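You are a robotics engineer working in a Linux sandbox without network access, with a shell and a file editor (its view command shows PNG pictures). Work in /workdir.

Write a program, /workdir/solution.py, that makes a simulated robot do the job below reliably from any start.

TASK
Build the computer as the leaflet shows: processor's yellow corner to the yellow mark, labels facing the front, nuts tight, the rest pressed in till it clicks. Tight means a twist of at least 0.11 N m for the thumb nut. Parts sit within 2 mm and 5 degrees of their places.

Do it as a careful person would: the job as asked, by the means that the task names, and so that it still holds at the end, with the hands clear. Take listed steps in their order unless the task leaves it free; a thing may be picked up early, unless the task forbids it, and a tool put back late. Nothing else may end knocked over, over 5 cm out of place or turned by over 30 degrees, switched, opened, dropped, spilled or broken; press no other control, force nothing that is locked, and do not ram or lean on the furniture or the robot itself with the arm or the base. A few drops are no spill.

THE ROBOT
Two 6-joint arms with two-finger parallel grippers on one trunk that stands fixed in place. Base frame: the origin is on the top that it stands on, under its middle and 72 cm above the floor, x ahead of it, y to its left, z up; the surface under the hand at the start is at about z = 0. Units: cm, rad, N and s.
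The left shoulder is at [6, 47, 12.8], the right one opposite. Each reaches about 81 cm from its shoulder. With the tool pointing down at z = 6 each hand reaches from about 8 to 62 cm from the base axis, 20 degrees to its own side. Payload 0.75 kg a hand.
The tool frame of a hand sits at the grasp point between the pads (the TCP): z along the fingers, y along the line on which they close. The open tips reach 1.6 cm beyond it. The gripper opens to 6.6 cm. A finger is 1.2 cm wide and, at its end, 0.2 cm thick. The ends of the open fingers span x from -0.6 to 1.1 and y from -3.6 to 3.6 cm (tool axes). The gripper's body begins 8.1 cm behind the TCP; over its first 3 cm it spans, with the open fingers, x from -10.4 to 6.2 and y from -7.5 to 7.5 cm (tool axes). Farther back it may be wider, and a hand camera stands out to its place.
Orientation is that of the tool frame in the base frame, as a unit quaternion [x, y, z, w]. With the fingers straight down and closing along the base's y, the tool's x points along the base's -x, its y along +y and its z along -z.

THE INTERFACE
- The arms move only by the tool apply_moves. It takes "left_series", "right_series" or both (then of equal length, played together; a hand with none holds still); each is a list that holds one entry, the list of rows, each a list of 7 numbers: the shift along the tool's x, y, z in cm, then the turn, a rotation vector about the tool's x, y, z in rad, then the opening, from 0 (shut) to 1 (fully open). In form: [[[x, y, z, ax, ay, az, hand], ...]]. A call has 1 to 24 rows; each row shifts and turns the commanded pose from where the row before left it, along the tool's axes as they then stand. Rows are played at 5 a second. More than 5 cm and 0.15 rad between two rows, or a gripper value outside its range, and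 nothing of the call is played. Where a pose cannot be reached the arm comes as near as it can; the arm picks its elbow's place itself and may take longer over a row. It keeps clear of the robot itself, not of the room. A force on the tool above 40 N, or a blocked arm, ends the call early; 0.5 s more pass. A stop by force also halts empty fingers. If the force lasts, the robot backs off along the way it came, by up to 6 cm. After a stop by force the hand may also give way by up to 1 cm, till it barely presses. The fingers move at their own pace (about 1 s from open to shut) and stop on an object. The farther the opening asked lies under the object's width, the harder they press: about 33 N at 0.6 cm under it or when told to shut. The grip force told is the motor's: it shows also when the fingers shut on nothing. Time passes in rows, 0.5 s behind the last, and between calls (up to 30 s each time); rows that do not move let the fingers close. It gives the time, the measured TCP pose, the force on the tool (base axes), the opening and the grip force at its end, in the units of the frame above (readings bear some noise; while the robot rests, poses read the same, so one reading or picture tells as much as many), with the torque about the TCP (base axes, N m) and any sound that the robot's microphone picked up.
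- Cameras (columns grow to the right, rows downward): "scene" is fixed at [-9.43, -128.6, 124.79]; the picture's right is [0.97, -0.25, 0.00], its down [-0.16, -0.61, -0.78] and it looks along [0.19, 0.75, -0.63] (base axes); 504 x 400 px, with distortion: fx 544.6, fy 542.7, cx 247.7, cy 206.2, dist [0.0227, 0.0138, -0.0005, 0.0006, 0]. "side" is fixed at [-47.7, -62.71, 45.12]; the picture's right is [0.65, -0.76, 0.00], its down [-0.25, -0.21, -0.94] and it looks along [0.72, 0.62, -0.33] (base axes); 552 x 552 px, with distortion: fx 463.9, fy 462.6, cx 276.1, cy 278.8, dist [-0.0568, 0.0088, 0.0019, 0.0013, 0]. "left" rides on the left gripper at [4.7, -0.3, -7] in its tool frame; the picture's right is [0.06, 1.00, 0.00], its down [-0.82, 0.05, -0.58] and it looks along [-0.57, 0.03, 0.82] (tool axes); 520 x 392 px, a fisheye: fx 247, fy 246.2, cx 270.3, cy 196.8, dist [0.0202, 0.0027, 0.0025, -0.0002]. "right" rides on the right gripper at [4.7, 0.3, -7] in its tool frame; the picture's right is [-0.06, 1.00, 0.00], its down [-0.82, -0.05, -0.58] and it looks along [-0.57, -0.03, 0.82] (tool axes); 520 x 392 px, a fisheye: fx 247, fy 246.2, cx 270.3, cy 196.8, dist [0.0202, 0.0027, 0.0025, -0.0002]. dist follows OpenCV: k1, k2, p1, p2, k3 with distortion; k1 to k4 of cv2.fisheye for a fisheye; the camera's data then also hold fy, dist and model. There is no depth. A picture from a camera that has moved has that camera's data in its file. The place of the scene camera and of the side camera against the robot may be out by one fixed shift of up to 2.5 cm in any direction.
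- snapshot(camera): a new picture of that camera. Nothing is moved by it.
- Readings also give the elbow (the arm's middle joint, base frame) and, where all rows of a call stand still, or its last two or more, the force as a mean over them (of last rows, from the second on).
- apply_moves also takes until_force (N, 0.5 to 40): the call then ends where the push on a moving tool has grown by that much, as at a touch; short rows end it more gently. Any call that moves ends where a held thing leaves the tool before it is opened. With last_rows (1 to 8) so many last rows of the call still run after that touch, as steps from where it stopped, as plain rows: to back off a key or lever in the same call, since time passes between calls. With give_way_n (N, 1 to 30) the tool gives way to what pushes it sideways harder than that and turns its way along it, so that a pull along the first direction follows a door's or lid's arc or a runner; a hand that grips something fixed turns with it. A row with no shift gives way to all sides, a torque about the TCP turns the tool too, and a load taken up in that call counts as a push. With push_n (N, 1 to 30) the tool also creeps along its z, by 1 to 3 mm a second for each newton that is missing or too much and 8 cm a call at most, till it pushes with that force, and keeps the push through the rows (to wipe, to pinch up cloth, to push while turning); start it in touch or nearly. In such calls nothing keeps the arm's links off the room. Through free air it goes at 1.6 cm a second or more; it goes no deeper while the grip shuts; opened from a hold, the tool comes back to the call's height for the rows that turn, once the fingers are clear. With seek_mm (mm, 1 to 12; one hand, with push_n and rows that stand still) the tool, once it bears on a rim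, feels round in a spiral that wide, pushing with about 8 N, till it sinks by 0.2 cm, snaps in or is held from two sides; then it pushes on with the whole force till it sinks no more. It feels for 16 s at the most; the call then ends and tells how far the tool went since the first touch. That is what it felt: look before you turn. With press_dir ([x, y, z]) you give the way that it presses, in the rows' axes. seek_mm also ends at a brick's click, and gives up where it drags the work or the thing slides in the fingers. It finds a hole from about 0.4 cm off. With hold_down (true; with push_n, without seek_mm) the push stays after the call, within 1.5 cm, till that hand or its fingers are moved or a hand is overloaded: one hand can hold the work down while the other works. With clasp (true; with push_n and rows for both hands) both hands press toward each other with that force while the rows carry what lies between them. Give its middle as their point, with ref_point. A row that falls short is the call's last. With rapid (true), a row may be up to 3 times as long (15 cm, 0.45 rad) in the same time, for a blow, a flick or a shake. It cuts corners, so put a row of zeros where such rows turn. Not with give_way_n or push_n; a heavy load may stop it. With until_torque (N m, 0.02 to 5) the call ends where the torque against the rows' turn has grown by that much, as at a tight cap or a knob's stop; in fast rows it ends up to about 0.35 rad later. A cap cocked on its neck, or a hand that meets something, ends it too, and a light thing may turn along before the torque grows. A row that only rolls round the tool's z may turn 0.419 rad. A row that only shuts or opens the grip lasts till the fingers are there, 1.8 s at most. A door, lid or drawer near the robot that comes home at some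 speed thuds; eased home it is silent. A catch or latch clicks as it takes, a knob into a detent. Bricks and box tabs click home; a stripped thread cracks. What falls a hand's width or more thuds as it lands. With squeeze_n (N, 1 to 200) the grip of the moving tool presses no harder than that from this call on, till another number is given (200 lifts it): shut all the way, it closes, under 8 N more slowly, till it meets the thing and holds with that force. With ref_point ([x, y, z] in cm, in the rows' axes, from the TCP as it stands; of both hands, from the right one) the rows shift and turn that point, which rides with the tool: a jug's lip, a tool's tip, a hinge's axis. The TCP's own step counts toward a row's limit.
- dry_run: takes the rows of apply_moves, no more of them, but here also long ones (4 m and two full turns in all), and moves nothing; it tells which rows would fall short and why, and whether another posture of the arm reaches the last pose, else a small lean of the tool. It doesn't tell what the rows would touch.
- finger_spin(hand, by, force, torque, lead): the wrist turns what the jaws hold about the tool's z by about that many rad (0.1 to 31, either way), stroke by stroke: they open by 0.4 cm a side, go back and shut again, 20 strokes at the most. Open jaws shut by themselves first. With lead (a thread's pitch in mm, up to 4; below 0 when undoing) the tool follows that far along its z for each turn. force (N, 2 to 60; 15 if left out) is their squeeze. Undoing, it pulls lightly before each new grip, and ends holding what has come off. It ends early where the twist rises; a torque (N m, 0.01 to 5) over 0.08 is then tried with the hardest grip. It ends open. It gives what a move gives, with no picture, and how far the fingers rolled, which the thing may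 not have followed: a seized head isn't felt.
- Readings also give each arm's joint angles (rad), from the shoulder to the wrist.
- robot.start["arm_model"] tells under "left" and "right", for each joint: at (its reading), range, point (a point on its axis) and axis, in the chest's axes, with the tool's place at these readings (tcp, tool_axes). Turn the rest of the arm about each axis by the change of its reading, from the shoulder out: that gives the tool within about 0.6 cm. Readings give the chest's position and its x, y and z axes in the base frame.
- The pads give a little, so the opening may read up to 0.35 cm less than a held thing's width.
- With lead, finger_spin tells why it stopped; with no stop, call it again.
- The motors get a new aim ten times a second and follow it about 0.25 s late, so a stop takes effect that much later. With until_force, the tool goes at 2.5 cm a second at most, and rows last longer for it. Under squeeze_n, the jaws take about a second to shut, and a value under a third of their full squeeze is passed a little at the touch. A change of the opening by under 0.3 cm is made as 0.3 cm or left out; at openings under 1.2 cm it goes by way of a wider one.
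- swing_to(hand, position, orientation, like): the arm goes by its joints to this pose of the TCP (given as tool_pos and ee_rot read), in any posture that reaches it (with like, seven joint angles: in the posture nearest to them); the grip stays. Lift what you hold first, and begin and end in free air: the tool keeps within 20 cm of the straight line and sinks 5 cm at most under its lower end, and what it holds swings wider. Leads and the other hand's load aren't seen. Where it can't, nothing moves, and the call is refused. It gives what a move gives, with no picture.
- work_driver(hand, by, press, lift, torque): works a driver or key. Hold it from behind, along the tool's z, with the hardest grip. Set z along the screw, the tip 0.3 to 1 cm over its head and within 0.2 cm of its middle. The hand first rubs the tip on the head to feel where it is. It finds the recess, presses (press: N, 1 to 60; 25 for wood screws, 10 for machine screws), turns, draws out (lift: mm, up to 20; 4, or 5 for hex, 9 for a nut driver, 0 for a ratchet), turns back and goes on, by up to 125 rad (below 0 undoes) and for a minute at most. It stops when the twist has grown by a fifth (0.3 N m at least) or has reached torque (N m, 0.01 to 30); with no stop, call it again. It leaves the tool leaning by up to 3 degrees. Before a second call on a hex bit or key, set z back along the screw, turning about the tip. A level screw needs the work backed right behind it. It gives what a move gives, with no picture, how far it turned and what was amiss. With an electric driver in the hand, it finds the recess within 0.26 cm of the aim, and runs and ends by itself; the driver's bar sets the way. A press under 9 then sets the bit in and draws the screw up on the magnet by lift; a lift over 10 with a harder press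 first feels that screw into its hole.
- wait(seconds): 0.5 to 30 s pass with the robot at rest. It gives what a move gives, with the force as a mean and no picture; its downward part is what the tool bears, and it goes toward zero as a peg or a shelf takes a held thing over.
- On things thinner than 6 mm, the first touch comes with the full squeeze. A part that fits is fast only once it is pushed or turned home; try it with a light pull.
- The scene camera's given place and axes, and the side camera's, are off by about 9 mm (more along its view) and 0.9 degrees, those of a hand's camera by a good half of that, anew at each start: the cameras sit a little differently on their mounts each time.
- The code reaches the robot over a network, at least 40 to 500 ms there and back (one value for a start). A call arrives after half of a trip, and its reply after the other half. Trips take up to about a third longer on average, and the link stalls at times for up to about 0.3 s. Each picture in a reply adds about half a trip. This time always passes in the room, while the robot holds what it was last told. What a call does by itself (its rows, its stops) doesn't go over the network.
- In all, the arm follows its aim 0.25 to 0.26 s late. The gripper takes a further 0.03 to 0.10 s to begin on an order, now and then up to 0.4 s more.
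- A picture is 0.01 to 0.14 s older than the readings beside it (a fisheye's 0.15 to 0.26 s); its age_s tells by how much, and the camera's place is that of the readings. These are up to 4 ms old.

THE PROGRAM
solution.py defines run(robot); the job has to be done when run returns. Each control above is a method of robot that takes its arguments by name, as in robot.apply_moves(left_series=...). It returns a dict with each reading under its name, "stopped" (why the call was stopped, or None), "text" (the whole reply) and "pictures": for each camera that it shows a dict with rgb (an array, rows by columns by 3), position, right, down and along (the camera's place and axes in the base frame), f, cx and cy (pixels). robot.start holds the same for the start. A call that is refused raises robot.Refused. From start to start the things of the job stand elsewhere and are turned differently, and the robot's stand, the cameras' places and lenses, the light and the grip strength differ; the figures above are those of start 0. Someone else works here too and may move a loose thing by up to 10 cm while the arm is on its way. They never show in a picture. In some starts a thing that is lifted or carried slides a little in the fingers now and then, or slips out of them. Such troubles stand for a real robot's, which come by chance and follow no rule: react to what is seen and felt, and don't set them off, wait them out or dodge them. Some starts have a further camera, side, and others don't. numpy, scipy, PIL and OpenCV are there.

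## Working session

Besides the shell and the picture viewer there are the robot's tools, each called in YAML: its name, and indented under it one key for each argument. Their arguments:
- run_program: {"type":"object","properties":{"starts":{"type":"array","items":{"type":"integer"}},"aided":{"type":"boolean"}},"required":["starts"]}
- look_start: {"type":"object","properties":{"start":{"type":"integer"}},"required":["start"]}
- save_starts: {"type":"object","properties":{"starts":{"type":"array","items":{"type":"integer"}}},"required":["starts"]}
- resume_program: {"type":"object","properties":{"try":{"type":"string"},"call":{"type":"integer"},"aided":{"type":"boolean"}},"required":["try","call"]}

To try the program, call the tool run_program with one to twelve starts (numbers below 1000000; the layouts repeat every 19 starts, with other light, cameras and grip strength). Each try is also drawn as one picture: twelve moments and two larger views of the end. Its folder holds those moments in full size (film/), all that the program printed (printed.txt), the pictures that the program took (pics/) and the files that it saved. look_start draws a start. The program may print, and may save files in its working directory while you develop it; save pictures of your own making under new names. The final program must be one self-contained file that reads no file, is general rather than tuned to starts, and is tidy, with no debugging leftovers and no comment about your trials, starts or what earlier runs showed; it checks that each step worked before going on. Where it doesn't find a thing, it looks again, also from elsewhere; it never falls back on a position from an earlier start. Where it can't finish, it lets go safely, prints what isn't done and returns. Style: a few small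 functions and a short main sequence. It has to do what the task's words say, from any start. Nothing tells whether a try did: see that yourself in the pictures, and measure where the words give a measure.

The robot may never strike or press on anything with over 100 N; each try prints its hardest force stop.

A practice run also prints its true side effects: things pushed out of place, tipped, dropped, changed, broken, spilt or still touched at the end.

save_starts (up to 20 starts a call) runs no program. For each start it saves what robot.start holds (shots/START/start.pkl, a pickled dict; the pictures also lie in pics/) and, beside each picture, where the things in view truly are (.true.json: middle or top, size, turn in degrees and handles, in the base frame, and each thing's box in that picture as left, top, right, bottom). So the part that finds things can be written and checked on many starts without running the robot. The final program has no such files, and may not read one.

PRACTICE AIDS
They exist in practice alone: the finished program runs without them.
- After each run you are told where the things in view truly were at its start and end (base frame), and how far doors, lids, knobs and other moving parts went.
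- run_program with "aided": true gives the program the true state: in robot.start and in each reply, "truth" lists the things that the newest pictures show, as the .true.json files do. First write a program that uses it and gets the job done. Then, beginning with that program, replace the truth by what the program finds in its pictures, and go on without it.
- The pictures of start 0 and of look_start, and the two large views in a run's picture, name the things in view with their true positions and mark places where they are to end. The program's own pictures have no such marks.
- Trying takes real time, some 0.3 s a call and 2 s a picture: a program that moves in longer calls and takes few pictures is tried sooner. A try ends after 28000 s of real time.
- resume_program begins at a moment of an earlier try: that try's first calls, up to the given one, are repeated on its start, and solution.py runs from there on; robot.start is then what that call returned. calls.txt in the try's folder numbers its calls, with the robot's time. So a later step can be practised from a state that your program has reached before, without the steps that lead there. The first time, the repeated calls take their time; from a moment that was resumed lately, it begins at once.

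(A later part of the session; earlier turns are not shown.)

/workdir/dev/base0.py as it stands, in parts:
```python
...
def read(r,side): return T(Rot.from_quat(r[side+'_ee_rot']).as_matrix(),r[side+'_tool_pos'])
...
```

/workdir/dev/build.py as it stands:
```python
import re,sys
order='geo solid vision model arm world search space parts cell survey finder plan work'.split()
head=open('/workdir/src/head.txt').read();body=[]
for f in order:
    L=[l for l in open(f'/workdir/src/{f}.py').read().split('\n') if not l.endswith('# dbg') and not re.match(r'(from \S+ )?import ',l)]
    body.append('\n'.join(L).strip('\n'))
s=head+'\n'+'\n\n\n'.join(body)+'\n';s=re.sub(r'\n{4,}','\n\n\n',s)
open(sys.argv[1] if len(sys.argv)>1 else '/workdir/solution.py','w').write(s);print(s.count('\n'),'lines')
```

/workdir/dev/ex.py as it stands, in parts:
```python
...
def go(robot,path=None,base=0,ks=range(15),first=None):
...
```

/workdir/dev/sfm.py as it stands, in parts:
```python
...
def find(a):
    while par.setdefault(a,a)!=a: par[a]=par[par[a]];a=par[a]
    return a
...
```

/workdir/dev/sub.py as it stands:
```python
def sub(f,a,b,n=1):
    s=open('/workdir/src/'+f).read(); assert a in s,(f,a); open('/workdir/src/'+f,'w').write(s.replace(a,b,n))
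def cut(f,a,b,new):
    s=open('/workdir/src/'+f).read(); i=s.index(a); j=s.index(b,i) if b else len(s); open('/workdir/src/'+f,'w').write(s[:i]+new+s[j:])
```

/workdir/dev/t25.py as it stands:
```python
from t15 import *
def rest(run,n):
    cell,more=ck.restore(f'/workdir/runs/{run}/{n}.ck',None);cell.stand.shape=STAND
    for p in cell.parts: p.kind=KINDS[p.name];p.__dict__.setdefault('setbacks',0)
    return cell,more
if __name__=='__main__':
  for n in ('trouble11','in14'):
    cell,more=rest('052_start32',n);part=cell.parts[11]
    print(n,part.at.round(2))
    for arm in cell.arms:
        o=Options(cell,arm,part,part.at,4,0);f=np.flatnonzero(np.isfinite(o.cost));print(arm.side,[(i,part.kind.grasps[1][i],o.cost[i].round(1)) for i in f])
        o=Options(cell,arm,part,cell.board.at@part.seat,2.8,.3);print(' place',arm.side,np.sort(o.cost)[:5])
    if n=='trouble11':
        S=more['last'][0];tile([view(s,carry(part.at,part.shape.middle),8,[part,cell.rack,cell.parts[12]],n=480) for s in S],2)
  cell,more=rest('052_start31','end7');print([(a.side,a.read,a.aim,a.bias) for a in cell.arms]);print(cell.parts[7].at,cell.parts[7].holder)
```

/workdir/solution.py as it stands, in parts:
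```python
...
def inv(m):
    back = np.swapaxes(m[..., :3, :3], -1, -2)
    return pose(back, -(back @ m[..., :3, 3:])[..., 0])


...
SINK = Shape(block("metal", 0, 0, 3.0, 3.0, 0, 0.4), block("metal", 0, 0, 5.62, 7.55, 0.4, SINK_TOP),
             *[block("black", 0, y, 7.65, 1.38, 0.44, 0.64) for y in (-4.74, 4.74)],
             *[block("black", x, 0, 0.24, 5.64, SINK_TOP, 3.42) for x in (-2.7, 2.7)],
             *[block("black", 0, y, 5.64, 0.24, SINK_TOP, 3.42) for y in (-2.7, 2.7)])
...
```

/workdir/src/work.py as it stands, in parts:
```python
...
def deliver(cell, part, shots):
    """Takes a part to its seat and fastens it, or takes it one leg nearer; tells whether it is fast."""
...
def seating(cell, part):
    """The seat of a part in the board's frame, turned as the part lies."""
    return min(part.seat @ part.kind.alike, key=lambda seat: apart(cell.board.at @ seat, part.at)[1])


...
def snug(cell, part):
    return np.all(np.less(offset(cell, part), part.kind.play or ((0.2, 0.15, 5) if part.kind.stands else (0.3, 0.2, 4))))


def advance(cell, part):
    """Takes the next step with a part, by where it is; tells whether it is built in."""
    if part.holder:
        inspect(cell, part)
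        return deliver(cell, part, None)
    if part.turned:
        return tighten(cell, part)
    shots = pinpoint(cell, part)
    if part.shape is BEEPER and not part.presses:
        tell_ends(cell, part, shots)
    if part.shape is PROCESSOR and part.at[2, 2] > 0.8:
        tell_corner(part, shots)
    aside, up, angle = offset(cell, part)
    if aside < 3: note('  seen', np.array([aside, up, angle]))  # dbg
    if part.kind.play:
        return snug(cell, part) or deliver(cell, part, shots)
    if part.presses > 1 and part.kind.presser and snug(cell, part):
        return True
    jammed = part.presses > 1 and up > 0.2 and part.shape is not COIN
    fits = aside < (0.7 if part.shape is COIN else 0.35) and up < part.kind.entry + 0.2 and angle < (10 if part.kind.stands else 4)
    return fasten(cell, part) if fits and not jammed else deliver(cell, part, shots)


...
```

View /workdir/tmp/m.png

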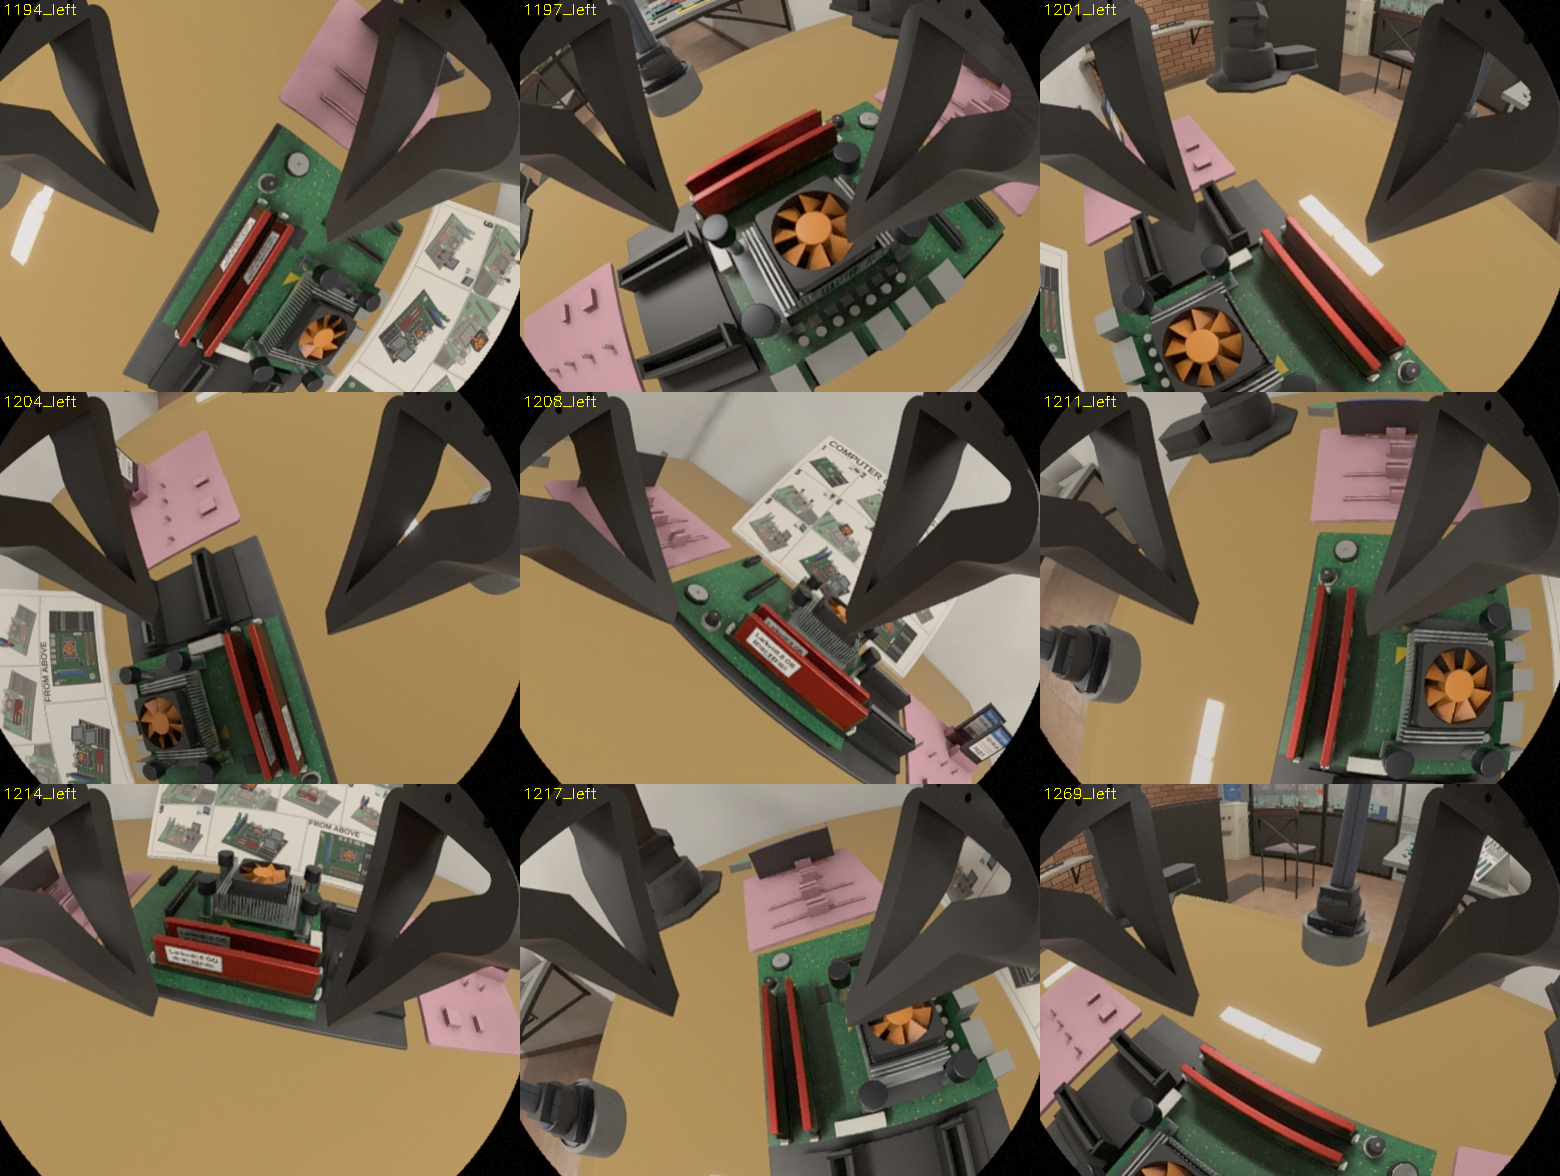

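```bash
cd /workdir/dev; cat judge.py; python judge.py <<'E'
216 truly, at the end (base frame, cm): processor middle [35.4, 4.3, 2.5], turned -91.0 degrees; heat sink middle [35.5, 4.5, 4.4], turned -91.0 degrees; thumb nut middle [38.4, 9.0, 5.3], turned -49.0 degrees; thumb nut middle [32.3, -0.3, 5.3], turned -70.0 degrees; thumb nut middle [32.4, 9.1, 5.3], turned 17.0 degrees; thumb nut middle [38.3, -0.4, 5.3], turned -91.0 degrees; cooling fan middle [35.5, 4.5, 6.5], turned 0.0 degrees; memory stick middle [25.8, 4.8, 3.9], turned -91.0 degrees; memory stick middle [28.0, 4.8, 3.9], turned -91.0 degrees; graphics card middle [35.7, 14.1, 5.9], turned -90.0 degrees; network card middle [39.5, 18.0, 5.5], turned -90.0 degrees; disk drive middle [29.5, -7.3, 6.6], turned -91.0 degrees; disk drive middle [37.5, -7.4, 6.6], turned -91.0 degrees; coin cell middle [27.1, 16.4, 2.4], turned 120.0 degrees; beeper middle [25.7, 13.4, 2.6], turned -36.0 degrees; card holder middle [32.8, 32.5, 1.3], turned -88.0 degrees
229 truly, at the end (base frame, cm): processor middle [35.1, 5.1, 2.5], turned -91.0 degrees; heat sink middle [35.2, 5.2, 4.4], turned -91.0 degrees; thumb nut middle [38.1, 9.7, 5.3], turned 162.0 degrees; thumb nut middle [31.9, 0.4, 5.3], turned -111.0 degrees; thumb nut middle [32.1, 9.8, 5.3], turned 14.0 degrees; thumb nut middle [37.9, 0.3, 5.3], turned -91.0 degrees; cooling fan middle [35.2, 5.2, 6.5], turned 179.0 degrees; memory stick middle [25.5, 5.7, 3.9], turned -91.0 degrees; memory stick middle [27.6, 5.6, 4.0], turned -91.0 degrees; graphics card middle [35.4, 14.8, 5.9], turned -91.0 degrees; network card middle [39.3, 18.6, 5.5], turned -91.0 degrees; disk drive middle [29.0, -6.5, 6.6], turned -91.0 degrees; disk drive middle [37.0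, -6.7, 6.6], turned -91.0 degrees; coin cell middle [26.9, 17.3, 2.4], turned -171.0 degrees; beeper middle [25.4, 14.3, 2.6], turned -70.0 degrees; card holder middle [35.3, 37.5, 1.3], turned -102.0 degrees
232 truly, at the end (base frame, cm): processor middle [35.4, 4.5, 2.5], turned -90.0 degrees; heat sink middle [35.4, 4.4, 4.4], turned -90.0 degrees; thumb nut middle [38.4, 9.2, 5.3], turned -86.0 degrees; thumb nut middle [32.4, -0.2, 5.3], turned 133.0 degrees; thumb nut middle [32.4, 9.2, 5.3], turned 8.0 degrees; thumb nut middle [38.4, -0.2, 5.3], turned 5.0 degrees; cooling fan middle [35.4, 4.4, 6.5], turned 90.0 degrees; memory stick middle [25.8, 4.9, 3.9], turned -90.0 degrees; memory stick middle [28.0, 4.9, 3.9], turned -90.0 degrees; graphics card middle [35.7, 14.2, 5.9], turned -90.0 degrees; network card middle [39.4, 18.1, 5.5], turned -90.0 degrees; disk drive middle [29.6, -7.2, 6.6], turned -90.0 degrees; disk drive middle [37.6, -7.2, 6.6], turned -90.0 degrees; coin cell middle [27.1, 16.5, 2.4], turned 20.0 degrees; beeper middle [25.7, 13.5, 2.6], turned -145.0 degrees; card holder middle [26.0, 38.1, 1.3], turned -113.0 degrees
220 truly, at the end (base frame, cm): processor middle [35.4, 4.5, 2.5], turned -90.0 degrees; heat sink middle [35.5, 4.6, 4.4], turned -90.0 degrees; thumb nut middle [38.5, 9.1, 5.3], turned -25.0 degrees; thumb nut middle [32.4, -0.2, 5.3], turned 174.0 degrees; thumb nut middle [32.5, 9.2, 5.3], turned 5.0 degrees; thumb nut middle [38.4, -0.3, 5.3], turned -16.0 degrees; cooling fan middle [35.5, 4.6, 6.5], turned -1.0 degrees; memory stick middle [25.8, 4.9, 3.9], turned -91.0 degrees; memory stick middle [28.0, 4.9, 3.9], turned -90.0 degrees; graphics card middle [35.7, 14.2, 5.9], turned -91.0 degrees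; network card middle [39.5, 18.1, 5.5], turned -91.0 degrees; disk drive middle [29.5, -7.2, 6.6], turned -90.0 degrees; disk drive middle [37.5, -7.3, 6.6], turned -90.0 degrees; coin cell middle [27.1, 16.5, 2.4], turned 163.0 degrees; beeper middle [25.7, 13.5, 2.6], turned 21.0 degrees; card holder middle [32.9, 35.4, 1.3], turned -117.0 degrees
E
cd ..; cat > dev/t45.py <<'E'
from t25 import *
import glob
for f in sorted(glob.glob('/workdir/runs/0[5-7]*/in3.ck')):
    run=f.split('/')[-2];cell,more=rest(run,'in3');part=cell.parts[3]
    at=cell.parts[8].seat if not hasattr(cell,'built') or not isinstance(cell.built,dict) else cell.built[part]
    S=[s for s in cell.board.shape.solids[-8:]]
    log=open(f'/workdir/runs/{run}/log.txt').read();seg=log[log.find('@in2'):log.find('@in3')].split('\n')
    print(run,(at[:2,3]-part.seat[:2,3]).round(2) if isinstance(getattr(cell,'built',0),dict) else '',' '.join(' '.join(l.split()) for l in seg if 'seen' in l or 'lined' in l or 'entered' in l)[:200])
E
cd dev; python t45.py
```

```text
"""usage: judge.py 'end truth line' -> residuals after a rigid 2-D fit of the board"""
import sys,re,numpy as np
REF={'processor':[(35.6,4.7,2.5)],'heat sink':[(35.6,4.7,4.4)],'cooling fan':[(35.6,4.7,6.5)],'memory stick':[(26.0,5.1,3.9),(28.2,5.1,3.9)],'network card':[(39.5,18.3,5.5)],'graphics card':[(35.8,14.4,5.9)],
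'disk drive':[(29.8,-7,6.6),(37.8,-7,6.6)],'thumb nut':[(38.6,9.4,5.3),(32.6,9.4,5.3),(38.6,0,5.3),(32.6,0,5.3)],'coin cell':[(27.2,16.7,2.4)],'beeper':[(25.8,13.7,2.6)]}
for line in sys.stdin:
    T=[(n.strip(),np.array([float(x),float(y),float(z)]),float(t)) for n,x,y,z,t in re.findall(r'([a-z ]+) middle \[(\S+), (\S+), (\S+)\], turned (\S+)',line) if n.strip() in REF]
    if not T: continue
    fan=[p for n,p,t in T if n=='cooling fan'][0];d=(fan-REF['cooling fan'][0])*(1,1,0)
    A=np.array([min(REF[n],key=lambda r:np.linalg.norm(p-d-r)) for n,p,t in T]);B=np.array([p for n,p,t in T])
    a,b=(A[:,0]+1j*A[:,1]),(B[:,0]+1j*B[:,1]);r=np.sum((b-b.mean())*np.conj(a-a.mean()));r/=abs(r);e=b-b.mean()-r*(a-a.mean())
    print(len(T),'parts; board turned',round(np.degrees(np.angle(r)),1),'worst xy',round(abs(e).max(),2),T[abs(e).argmax()][0],'worst z',round(abs(B[:,2]-A[:,2]).max(),2),[(n,t) for n,p,t in T if n in('processor','memory stick','graphics card','network card','disk drive') and abs(t+90)>2])
15 parts; board turned -0.5 worst xy 0.16 heat sink worst z 0.0 []
15 parts; board turned -1.2 worst xy 0.18 heat sink worst z 0.1 []
15 parts; board turned -0.2 worst xy 0.08 heat sink worst z 0.0 []
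15 parts; board turned -0.4 worst xy 0.14 heat sink worst z 0.0 []
051_start28  lined 1 [-0. -0.03 0.03] [-0.1 -0. 0.2] entered [-0.05 -0.12 0.39] 0N [-0.08 0.01 0.09] 0N [-0.06 0.06 -0.05] 0N [-0.06 0.06 -0.05] 4N [-0.06 0.05 -0.07] seen [ 0.11 -0.07 0.86]
052_start29  lined 2 [ 0.01 -0.04 0.13] [-0.1 0.1 -0.1] entered [-0.1 0.01 0.92] 0N [0.05 0. 1.03] 4N [-0.13 -0.08 0.48] 4N [-0.1 -0.09 0.21] 4N [-0.1 -0.09 -0.04] 4N [ 0.04 0.01 -0.02] seen [ 0.02 -0.13 1.88]
052_start30  lined 2 [ 0.02 0.01 -0.05] [-0.1 0.1 -0.1] entered [-0.13 -0.03 0.92] 0N [-0.01 0.08 1.03] 4N [-0.05 -0.12 0.54] 4N [-0.14 -0.09 0.1 ] 4N [-0.06 -0.04 -0.02] 4N [-0.03 0.01 -0.06] seen [ 0.02 -0.19 2.
052_start31  lined 2 [ 0.03 0.02 -0.17] [ 0.1 -0.1 -0. ] entered [0.08 0.03 0.99] 0N [0.13 0.12 1.1 ] 4N [-0.04 -0.11 0.63] 4N [ 0.05 -0.01 0.65] seen [ 0.13 -0.04 1.35]
052_start32  lined 1 [-0.01 0.03 -0.06] [ 0. -0.1 0.2] entered [-0.06 -0.09 0.46] 0N [-0.07 -0.05 0.02] 0N [-0.01 0.04 -0.08] 4N [-0.02 0.03 -0.09] seen [ 0.14 -0.11 1.26]
053_start34  lined 2 [ 0.02 -0.06 0.03] [-0.3 0.1 0. ] entered [ 0. -0.05 0.78] 0N [-0.01 0. 0.66] 0N [-0.07 -0.03 0.35] 0N [-0.07 -0.02 0.25] 0N [-0.11 -0.01 0.18] 4N [-0.1 -0.02 -0.01] 4N [-0.05 0.01 -0.02] seen
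053_start37  lined 4 [0.05 0.01 0. ] [ 0.1 -0.1 0. ] entered [-0.08 0.02 1.02] 0N [0.02 0.02 1.04] 4N [ 0.02 -0.11 0.67] 4N [-0.08 -0.09 0.25] 4N [-0.1 -0.14 -0.01] 4N [-0. -0.02 -0.06] seen [ 0.07 -0.24 0.98]
053_start47  lined 2 [-0.04 -0.05 -0.06] [-0.2 0.2 -0. ] entered [-0.02 0.06 0.89] 0N [-0.09 0.04 0.72] 0N [0.03 0.09 0.65] 4N [-0.06 -0.04 0.4 ] 4N [-0.11 -0.1 0.18] 4N [-0.07 -0.1 -0.01] 4N [ 0. 0.03 -0.06] seen
053_start49  lined 1 [ 0.02 -0.01 -0.05] [0.1 0. 0.6] entered [-0.05 -0.07 0.76] 0N [-0.12 -0.12 0.2 ] 0N [-0.07 -0.08 0.12] 4N [-0.03 -0.06 -0.02] 4N [-0.03 -0.06 -0.02] seen [ 0.11 -0.12 1.76]
054_start52  lined 3 [-0.02 -0.01 0.02] [-0. 0.2 0.2] entered [-0.07 0.04 0.63] 0N [-0.1 0.04 0.47] 0N [-0.04 -0.05 -0.05] 0N [ 0.03 0.1 -0.1 ] 4N [ 0.03 0.11 -0.1 ] seen [ 0.17 -0.19 1.84]
054_start54  lined 3 [-0.02 0.01 0.01] [-0. 0. 0.1] entered [-0.02 -0.01 0.82] 0N [-0.01 0.02 0.64] 0N [0.06 0.02 0.52] 0N [ 0.03 -0.02 0.33] 0N [-0.05 -0.04 0.12] 0N [-0.06 -0. -0.1 ] 0N [-0.05 0.04 -0.1 ] 4N [-0
054_start55  lined 3 [-0.05 -0.01 0.15] [-0. 0. 0.] entered [-0.06 -0.08 0.75] 0N [-0.08 -0.11 0.46] 0N [-0.05 -0.1 0.12] 0N [-0.07 -0.09 0.02] 4N [-0.03 -0.01 -0.06] seen [0.09 0. 0.83]
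054_start57  lined 2 [ 0.02 -0.04 0.1 ] [-0. -0. 0.2] entered [0.03 0.05 0.94] 0N [0.11 0.06 1.04] 4N [-0.08 -0.06 0.63] 4N [-0.05 0.01 0.06] 4N [-0.08 0.01 -0.02] seen [0.1 0.08 1.09]
055_start65  lined 2 [ 0.06 -0.01 0.13] [-0.2 0. 0.1] entered [-0.14 -0.01 1.08] 0N [ 0.15 -0.02 1.23] 4N [-0.11 -0.05 0.77] 4N [-0.14 -0.06 0.59] 4N [-0.13 -0.06 0.55] seen [ 0.14 -0.09 1.26]
055_start70  lined 2 [-0.03 0.03 0.03] [0.1 0.3 0. ] entered [-0.02 0.02 0.86] 0N [-0.02 -0.02 0.57] 0N [-0.02 0. 0.51] 4N [-0.04 -0.13 -0.02] 4N [-0.01 0. -0.08] seen [0.04 0.03 1.54]
055_start74  lined 1 [-0.06 -0.01 0.05] [ 0. 0.2 -0.1] entered [-0.07 -0.04 0.95] 0N [-0.11 -0.07 0.76] 0N [-0.02 0.06 0.89] 4N [-0. -0.04 0.26] 4N [-0.01 -0.08 -0.01] 4N [ 0.02 -0.03 -0.05] seen [0.06 0.04 0.69]
057_start78  
058_start78  
059_start63  lined 2 [-0.05 -0.03 0. ] [ 0.1 -0. 0.1] entered [-0.09 -0.04 0.69] 0N [0.06 0.11 0.69] 4N [-0.05 -0.02 0.09] 4N [ 0.01 0.05 -0.05] 4N [ 0.01 0.05 -0.05] seen [ 0.1 -0.1 0.48]
059_start77  lined 1 [ 0.01 -0.04 -0.07] [-0. -0.2 -0.2] entered [-0.02 -0.04 0.76] 0N [-0.11 0.12 0.67] 4N [-0.08 -0.02 -0.02] 4N [-0.1 -0.04 -0.04] seen [ 0.12 -0.08 1.45]
059_start79  lined 1 [ 0.03 0.01 -0.06] [ 0.3 -0.1 -0.1] entered [ 0.06 -0.05 0.56] 0N [-0.01 -0.04 0.36] 0N [-0.12 -0.05 0.11] 0N [-0.1 -0.05 -0.09] 0N [-0.05 -0. -0.1 ] 4N [-0.01 0.09 -0.11] seen [ 0.09 -0.06 1.
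059_start80  lined 3 [-0.03 0.01 0.12] [-0.1 -0. -0.2] entered [0.04 0.01 0.6 ] 0N [0.11 0.09 0.72] 4N [-0.07 -0.12 0.24] 4N [-0.08 -0.13 -0.05] 4N [-0. -0.02 -0.1 ] seen [ 0.02 -0.06 0.96]
060_start81  lined 1 [-0.01 0.02 0.02] [-0.1 0.3 -0.1] entered [-0.01 -0.11 0.83] 0N [-0.09 0.06 0.97] 4N [ 0.01 -0.15 0.55] 4N [ 0.03 -0.12 0.06] 4N [ 0.03 -0.08 -0.04] seen [ 0.07 -0.09 1.04]
060_start83  lined 2 [ 0.02 0.01 -0.12] [-0.3 -0.2 -0. ] entered [0.1 0.09 1.08] 0N [0.08 0.06 1.07] 4N [-0.03 -0.11 0.57] 4N [ 0.07 -0.12 0.13] 4N [ 0.05 -0.09 -0.05] 4N [ 0.09 -0.03 -0.07] seen [ 0.12 -0.06 1.14
060_start84  lined 1 [ 0.03 -0.02 -0.02] [-0.1 0.2 0. ] entered [-0.07 -0.06 0.8 ] 0N [0.09 0.09 0.81] 4N [-0.05 -0.03 0.22] 4N [-0.08 -0.08 -0.05] 4N [ 0.06 0.08 -0.05] seen [ 0.09 -0.01 1.41]
060_start85  lined 2 [-0.03 -0.03 0.08] [-0.1 -0.1 -0.1] entered [ 0.09 -0.07 0.8 ] 0N [-0.01 -0.11 0.63] 0N [-0.08 -0.04 0.54] 4N [-0.08 -0.1 -0.02] 4N [-0.06 -0.08 -0.06] seen [ 0.09 -0.02 1.41]
061_start104  lined 2 [-0.03 -0.03 -0.03] [-0.1 0.1 -0.2] entered [-0.1 -0.12 0.57] entered [-0.01 -0.06 1.12] 0N [-0.02 -0.05 1.1 ] 4N [ 0. -0.08 0.97] 4N [-0.04 -0.13 0.76] 4N [-0.12 -0.12 0.52] 4N [-0.09 -0.09 0
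061_start89  lined 2 [-0. -0.04 0.11] [-0.1 0.2 0.2] entered [-0.06 -0. 0.88] 0N [-0.08 -0.05 0.8 ] 4N [-0.11 -0.08 0.44] 4N [-0.09 -0.09 0.1 ] 4N [-0.04 -0.06 -0.04] 4N [-0.04 -0.08 -0.07] seen [ 0.12 -0.18 1.89]
061_start95  lined 1 [ 0.03 -0.01 0.08] [-0.2 -0. 0.1] entered [ 0.05 -0.05 0.76] 0N [-0.09 -0.08 0.27] 0N [-0.11 -0.09 -0.02] 0N [-0.03 0.01 -0.04] 4N [-0.01 0.05 -0.12] seen [ 0.06 -0.05 1.58]
061_start97  lined 1 [0. 0.05 0.06] [ 0.3 -0.1 0.3] entered [ 0.08 -0.04 0.76] 0N [ 0.01 -0.11 0.34] 0N [-0.06 -0.08 0.03] 0N [-0. 0.08 -0.03] 4N [-0.02 0.04 -0.04] seen [ 0.19 -0.17 5.49] lined 1 [-0.01 -0.05 -0.
062_start86  lined 1 [-0.02 0.02 -0.11] [ 0.3 -0.2 -0.2] entered [-0.12 -0.13 0.18] entered [-0.02 -0.06 0.93] 0N [-0.05 0.04 1.11] 4N [-0.07 -0.12 0.93] 4N [ 0.05 -0.01 0.86] seen [0.08 0.02 1.17]
062_start87  lined 1 [ 0.06 0.01 -0.05] [0.1 0.1 0.2] entered [-0.03 -0.01 0.63] 0N [-0.06 0.04 0.34] 0N [-0.06 -0.06 -0. ] 0N [ 0.05 0.06 -0.03] 4N [ 0.05 0.06 -0.03] seen [0.07 0.05 2.24]
062_start88  lined 4 [-0.02 -0.01 0.04] [-0.1 0. -0.1] entered [0.08 0.06 1.07] 0N [0.1 0.07 1.23] 4N [0.05 0.05 1.04] 4N [ 0.04 -0. 1.01] lined 1 [ 0.02 -0. -0.2 ] [ 0.1 -0.1 -0.1] entered [-0. 0.03 0.83] 0N [0.0
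062_start91  lined 2 [-0.03 0.02 -0.03] [ 0.1 -0.1 0.3] entered [ 0.07 -0.1 1.1 ] 0N [ 0.07 -0.09 1.1 ] 4N [ 0.05 -0.1 1.08] lined 2 [ 0. -0.07 0.03] [-0.1 0.1 0.2] entered [0.03 0.06 0.79] 0N [0.06 0.03 0.69] 0N 
066_start102  lined 2 [-0.02 -0.02 0.05] [-0.3 0. -0.2] entered [0.06 0.02 1.19] 0N [ 0.07 -0.01 1.27] 4N [ 0.07 -0.02 1.26] lined 1 [-0. -0. -0.14] [ 0.4 -0.2 0.1] entered [-0. 0.02 0.53] 0N [0.01 0.04 0.23] 0N [ 
066_start103  lined 3 [ 0.04 0.02 -0.05] [-0.1 -0.1 -0.2] entered [0.08 0.06 0.78] 0N [ 0.01 -0.05 0.75] 4N [-0.02 -0. 0.56] 4N [-0.05 -0.06 0.18] 4N [-0.03 -0.05 0.04] 4N [ 0.03 -0.03 -0.01] seen [ 0.1 -0.05 1.97]
066_start105  lined 3 [-0.02 0.04 -0.02] [-0. 0.5 0. ] entered [-0.04 0.07 0.72] 0N [-0.06 0.01 0.6 ] 0N [-0.03 0.01 0.43] 0N [-0.01 -0.07 0.18] 0N [0.06 0.06 0.1 ] 4N [ 0.05 0.06 -0.04] 4N [ 0.05 0.06 -0.05] seen 
066_start106  lined 2 [0.04 0.04 0.12] [ 0.1 -0.1 0.3] entered [0.03 0.01 0.83] 0N [ 0.11 -0.07 0.76] 4N [-0.1 -0.12 0.26] 4N [-0.08 -0.14 -0.02] 4N [ 0.01 -0.02 -0.05] seen [ 0.04 -0.05 2.22]
070_start107 [-0.  0.] lined 1 [ 0.04 0.02 -0.04] [ 0.2 0. -0. ] entered [0.08 0.11 1.08] 0N [0.06 0.03 1.05] 4N [0.05 0.01 1.02] lined 1 [ 0.02 -0.05 0.03] [-0.1 -0.1 0.3] entered [-0.05 0.03 0.93] 0N [-0.04 -0.08 0.23] 0N
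070_start108 [-0.07 -0.03] lined 2 [ 0.03 0.03 -0.05] [-0. 0.1 0.2] entered [ 0.02 -0.03 0.88] 0N [-0.1 0.09 0.79] 4N [-0.07 -0.13 0.21] 4N [-0.03 0.02 -0.04] 4N [-0.02 0.02 -0.05] seen [ 0.07 -0.12 2.11]
070_start110 [0.13 0.05] lined 3 [-0.02 -0.02 -0.02] [ 0. 0.1 -0.1] entered [0.04 0. 0.94] 0N [ 0.05 -0.02 0.9 ] 4N [-0.13 -0.08 0.54] 4N [ 0.09 -0.04 0.13] 4N [ 0.08 -0.06 -0.04] 4N [ 0.09 -0.01 -0.05] seen [ 0.14 -0.05 1.41
070_start161 [0.11 0.14] lined 1 [-0.04 -0.02 0.02] [-0.8 0.3 -0. ] entered [-0.03 0.11 1.09] 0N [0.11 0.08 0.93] 0N [0.1 0.1 0.93] 4N [-0.09 -0.05 0.38] 4N [ 0.05 0.11 -0. ] 4N [ 0.05 0.1 -0.02] seen [ 0.18 -0.03 1.12]
074_start197 [-0.09 -0.14] lined 1 [ 0.03 -0.04 0.36] [-0.1 0. 0.1] entered [-0.14 -0.06 0.89] entered [-0.07 0.01 0.89] 0N [0.09 0.07 0.89] 4N [ 0.04 -0.1 0.68] 4N [-0.02 -0.09 0.39] 4N [-0.12 -0.11 -0.01] 4N [-0.08 -0.08 -0.0
074_start198 [-0.05 -0.1 ] lined 3 [ 0.02 -0.02 -0.03] [-0.9 -0.2 -0. ] entered [-0.1 0.15 0.97] entered [-0.05 -0.01 0.79] 0N [-0.08 -0.04 0.52] 0N [-0.07 -0.03 0.51] 4N [-0.04 -0.04 0.28] 4N [-0.09 -0.04 -0.04] 4N [-0.08 -0.0
074_start200 [-0.08 -0.1 ] lined 1 [-0.05 -0.01 0.03] [ 0.1 0.1 -0.4] entered [-0.02 -0.08 0.81] 0N [-0.03 -0.06 0.75] 4N [-0.12 -0.13 0.13] 4N [-0.08 -0.11 0.03] seen [ 0.13 -0.03 0.49]
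074_start201 [-0.05 -0.07] lined 1 [-0. -0.02 0.07] [ 0.3 -0.1 -0.1] entered [-0.01 0.02 0.84] 0N [ 0.07 -0.11 0.67] 0N [0.1 0.09 0.85] 4N [-0.01 -0.03 0.63] 4N [-0.13 -0.1 0.25] 4N [-0.04 -0.03 -0.03] 4N [-0.04 -0.03 -0.03] se
```

```bash
cd /workdir/dev; cat > e.py <<'E'
from sub import *
sub('work.py',"        return snug(cell, part) or deliver(cell, part, shots)","        return (snug(cell, part) and (aside < 0.14 or part.attempts > 6)) or deliver(cell, part, shots)")
E
python e.py; cat > sink.py <<'E'
import sys; sys.path[:0]=['/workdir/dev','/workdir/src']
from ex import *
import work
def run(robot):
    real=work.snug
    def fake(cell,part):
        if part.shape is SINK: note('  xy',(inv(cell.board.at@seating(cell,part))@part.at)[:2,3]*np.sign(seating(cell,part)[0,0]))
        return real(cell,part) and (part.shape is not SINK or COUNT.get('let3',0)>2)
    work.snug=fake
    go(robot,ks=[2,3])
E
cp sink.py ../solution.py
```

```text
(no output)
```

run_program:
  starts: [229,215]

```text
start 229: the program ran to its end; ended at 683 s after 361 calls; force stops 0; side effects: none; picture: runs/080_start229/film.png
truly, at the start (base frame, cm): processor middle [28.3, -19.7, 1.5], turned -13.0 degrees; heat sink middle [49.9, -26.9, 1.8], turned 70.0 degrees; thumb nut middle [34.4, -18.1, 2.6], turned -93.0 degrees; thumb nut middle [34.2, -21.6, 2.6], turned -93.0 degrees; thumb nut middle [34.0, -25.1, 2.6], turned -93.0 degrees; thumb nut middle [33.8, -28.6, 2.6], turned -93.0 degrees; cooling fan middle [24.6, -32.6, 1.4], turned -4.0 degrees; memory stick middle [34.8, 34.8, 2.3], turned -12.0 degrees; memory stick middle [33.9, 30.4, 2.3], turned -12.0 degrees; graphics card middle [36.9, 44.7, 4.1], turned -102.0 degrees; network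 card middle [47.6, 27.6, 0.6], turned 128.0 degrees; disk drive middle [37.6, -32.8, 5.6], turned -93.0 degrees; disk drive middle [42.2, -33.0, 5.6], turned -93.0 degrees; coin cell middle [27.9, -24.5, 1.5], turned -93.0 degrees; beeper middle [14.6, -32.9, 0.6], turned -143.0 degrees; parts holder middle [35.4, -26.6, 1.3], turned -93.0 degrees
truly, at the end (base frame, cm): processor middle [35.6, 4.7, 2.5], turned -90.0 degrees; heat sink middle [35.6, 4.6, 4.4], turned 90.0 degrees; thumb nut middle [34.4, -18.1, 2.6], turned -93.0 degrees; thumb nut middle [34.2, -21.6, 2.6], turned -93.0 degrees; thumb nut middle [34.0, -25.1, 2.6], turned -93.0 degrees; thumb nut middle [33.8, -28.6, 2.6], turned -93.0 degrees; cooling fan middle [24.6, -32.6, 1.4], turned -4.0 degrees; memory stick middle [34.8, 34.8, 2.3], turned -12.0 degrees; memory stick middle [33.9, 30.4, 2.3], turned -12.0 degrees; graphics card middle [36.9, 44.7, 4.1], turned -102.0 degrees; network card middle [47.6, 27.6, 0.6], turned 128.0 degrees; disk drive middle [37.6, -32.8, 5.6], turned -93.0 degrees; disk drive middle [42.2, -33.0, 5.6], turned -93.0 degrees; coin cell middle [27.9, -24.5, 1.5], turned -93.0 degrees; beeper middle [14.6, -32.9, 0.6], turned -143.0 degrees; card holder middle [35.4, 37.5, 1.3], turned -102.0 degrees
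unseen []
heat sink: trying again, as the heat sink is not where it was
real 302

start 215: the program ran to its end; ended at 814 s after 387 calls; force stops 0; side effects: none; picture: runs/080_start215/film.png
truly, at the start (base frame, cm): processor middle [22.3, -24.5, 1.5], turned -10.0 degrees; heat sink middle [20.5, -47.3, 1.7], turned -179.0 degrees; thumb nut middle [28.3, -22.5, 2.6], turned -90.0 degrees; thumb nut middle [28.3, -26.0, 2.6], turned -90.0 degrees; thumb nut middle [28.3, -29.5, 2.6], turned -90.0 degrees; thumb nut middle [26.3, -39.7, 1.5], turned -125.0 degrees; cooling fan middle [51.1, -35.3, 0.8], turned 138.0 degrees; memory stick middle [28.0, 27.3, 2.3], turned 16.0 degrees; memory stick middle [29.2, 23.0, 2.3], turned 16.0 degrees; graphics card middle [25.3, 37.1, 4.1], turned -74.0 degrees; network card middle [45.4, 24.2, 0.4], turned -76.0 degrees; disk drive middle [32.3, -37.0, 5.6], turned -90.0 degrees; disk drive middle [36.9, -37.0, 5.6], turned -90.0 degrees; coin cell middle [22.2, -29.3, 1.5], turned -90.0 degrees; beeper middle [41.8, -37.1, 0.6], turned 91.0 degrees; mainboard frame middle [28.8, -1.0, 2.5], turned -90.0 degrees
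truly, at the end (base frame, cm): processor middle [30.6, -0.3, 2.5], turned -90.0 degrees; heat sink middle [30.6, -0.2, 4.4], turned -90.0 degrees; thumb nut middle [28.3, -22.5, 2.6], turned -90.0 degrees; thumb nut middle [28.3, -26.0, 2.6], turned -90.0 degrees; thumb nut middle [28.3, -29.5, 2.6], turned -90.0 degrees; thumb nut middle [26.3, -39.7, 1.5], turned -125.0 degrees; cooling fan middle [51.1, -35.3, 0.8], turned 138.0 degrees; memory stick middle [28.0, 27.3, 2.3], turned 16.0 degrees; memory stick middle [29.2, 23.0, 2.3], turned 16.0 degrees; graphics card middle [25.3, 37.1, 4.1], turned -74.0 degrees; network card middle [45.4, 24.2, 0.4], turned -76.0 degrees; disk drive middle [32.3, -37.0, 5.6], turned -90.0 degrees; disk drive middle [36.9, -37.0, 5.6], turned -90.0 degrees; coin cell middle [22.2, -29.3, 1.5], turned -90.0 degrees; beeper middle [41.8, -37.1, 0.6], turned 91.0 degrees; parts holder middle [29.8, -31.0, 1.3], turned -90.0 degrees
unseen []
heat sink: trying again, as the heat sink has slid in the fingers
heat sink: trying again, as no way to hold the heat sink
heat sink: trying again, as no way to hold the heat sink
heat sink: trying again, as the heat sink is not where it was
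real 399
```

```bash
cd /workdir/dev; python build.py; python chk.py; cp ../solution.py ../tmp/built081.py; wc ../solution.py; diff ../tmp/built079.py ../solution.py; python -c "import ast;ast.parse(open('/workdir/solution.py').read())"; grep -n "open(\|dbg\|truth\|pickle" ../solution.py | head
```

```text
2296 lines
unused ['run'] ['__builtins__', '__doc__', 'run']
twice []
  2296  15265 120758 ../solution.py
2197c2197
<         return snug(cell, part) or deliver(cell, part, shots)
---
>         return (snug(cell, part) and (aside < 0.14 or part.attempts > 6)) or deliver(cell, part, shots)
```

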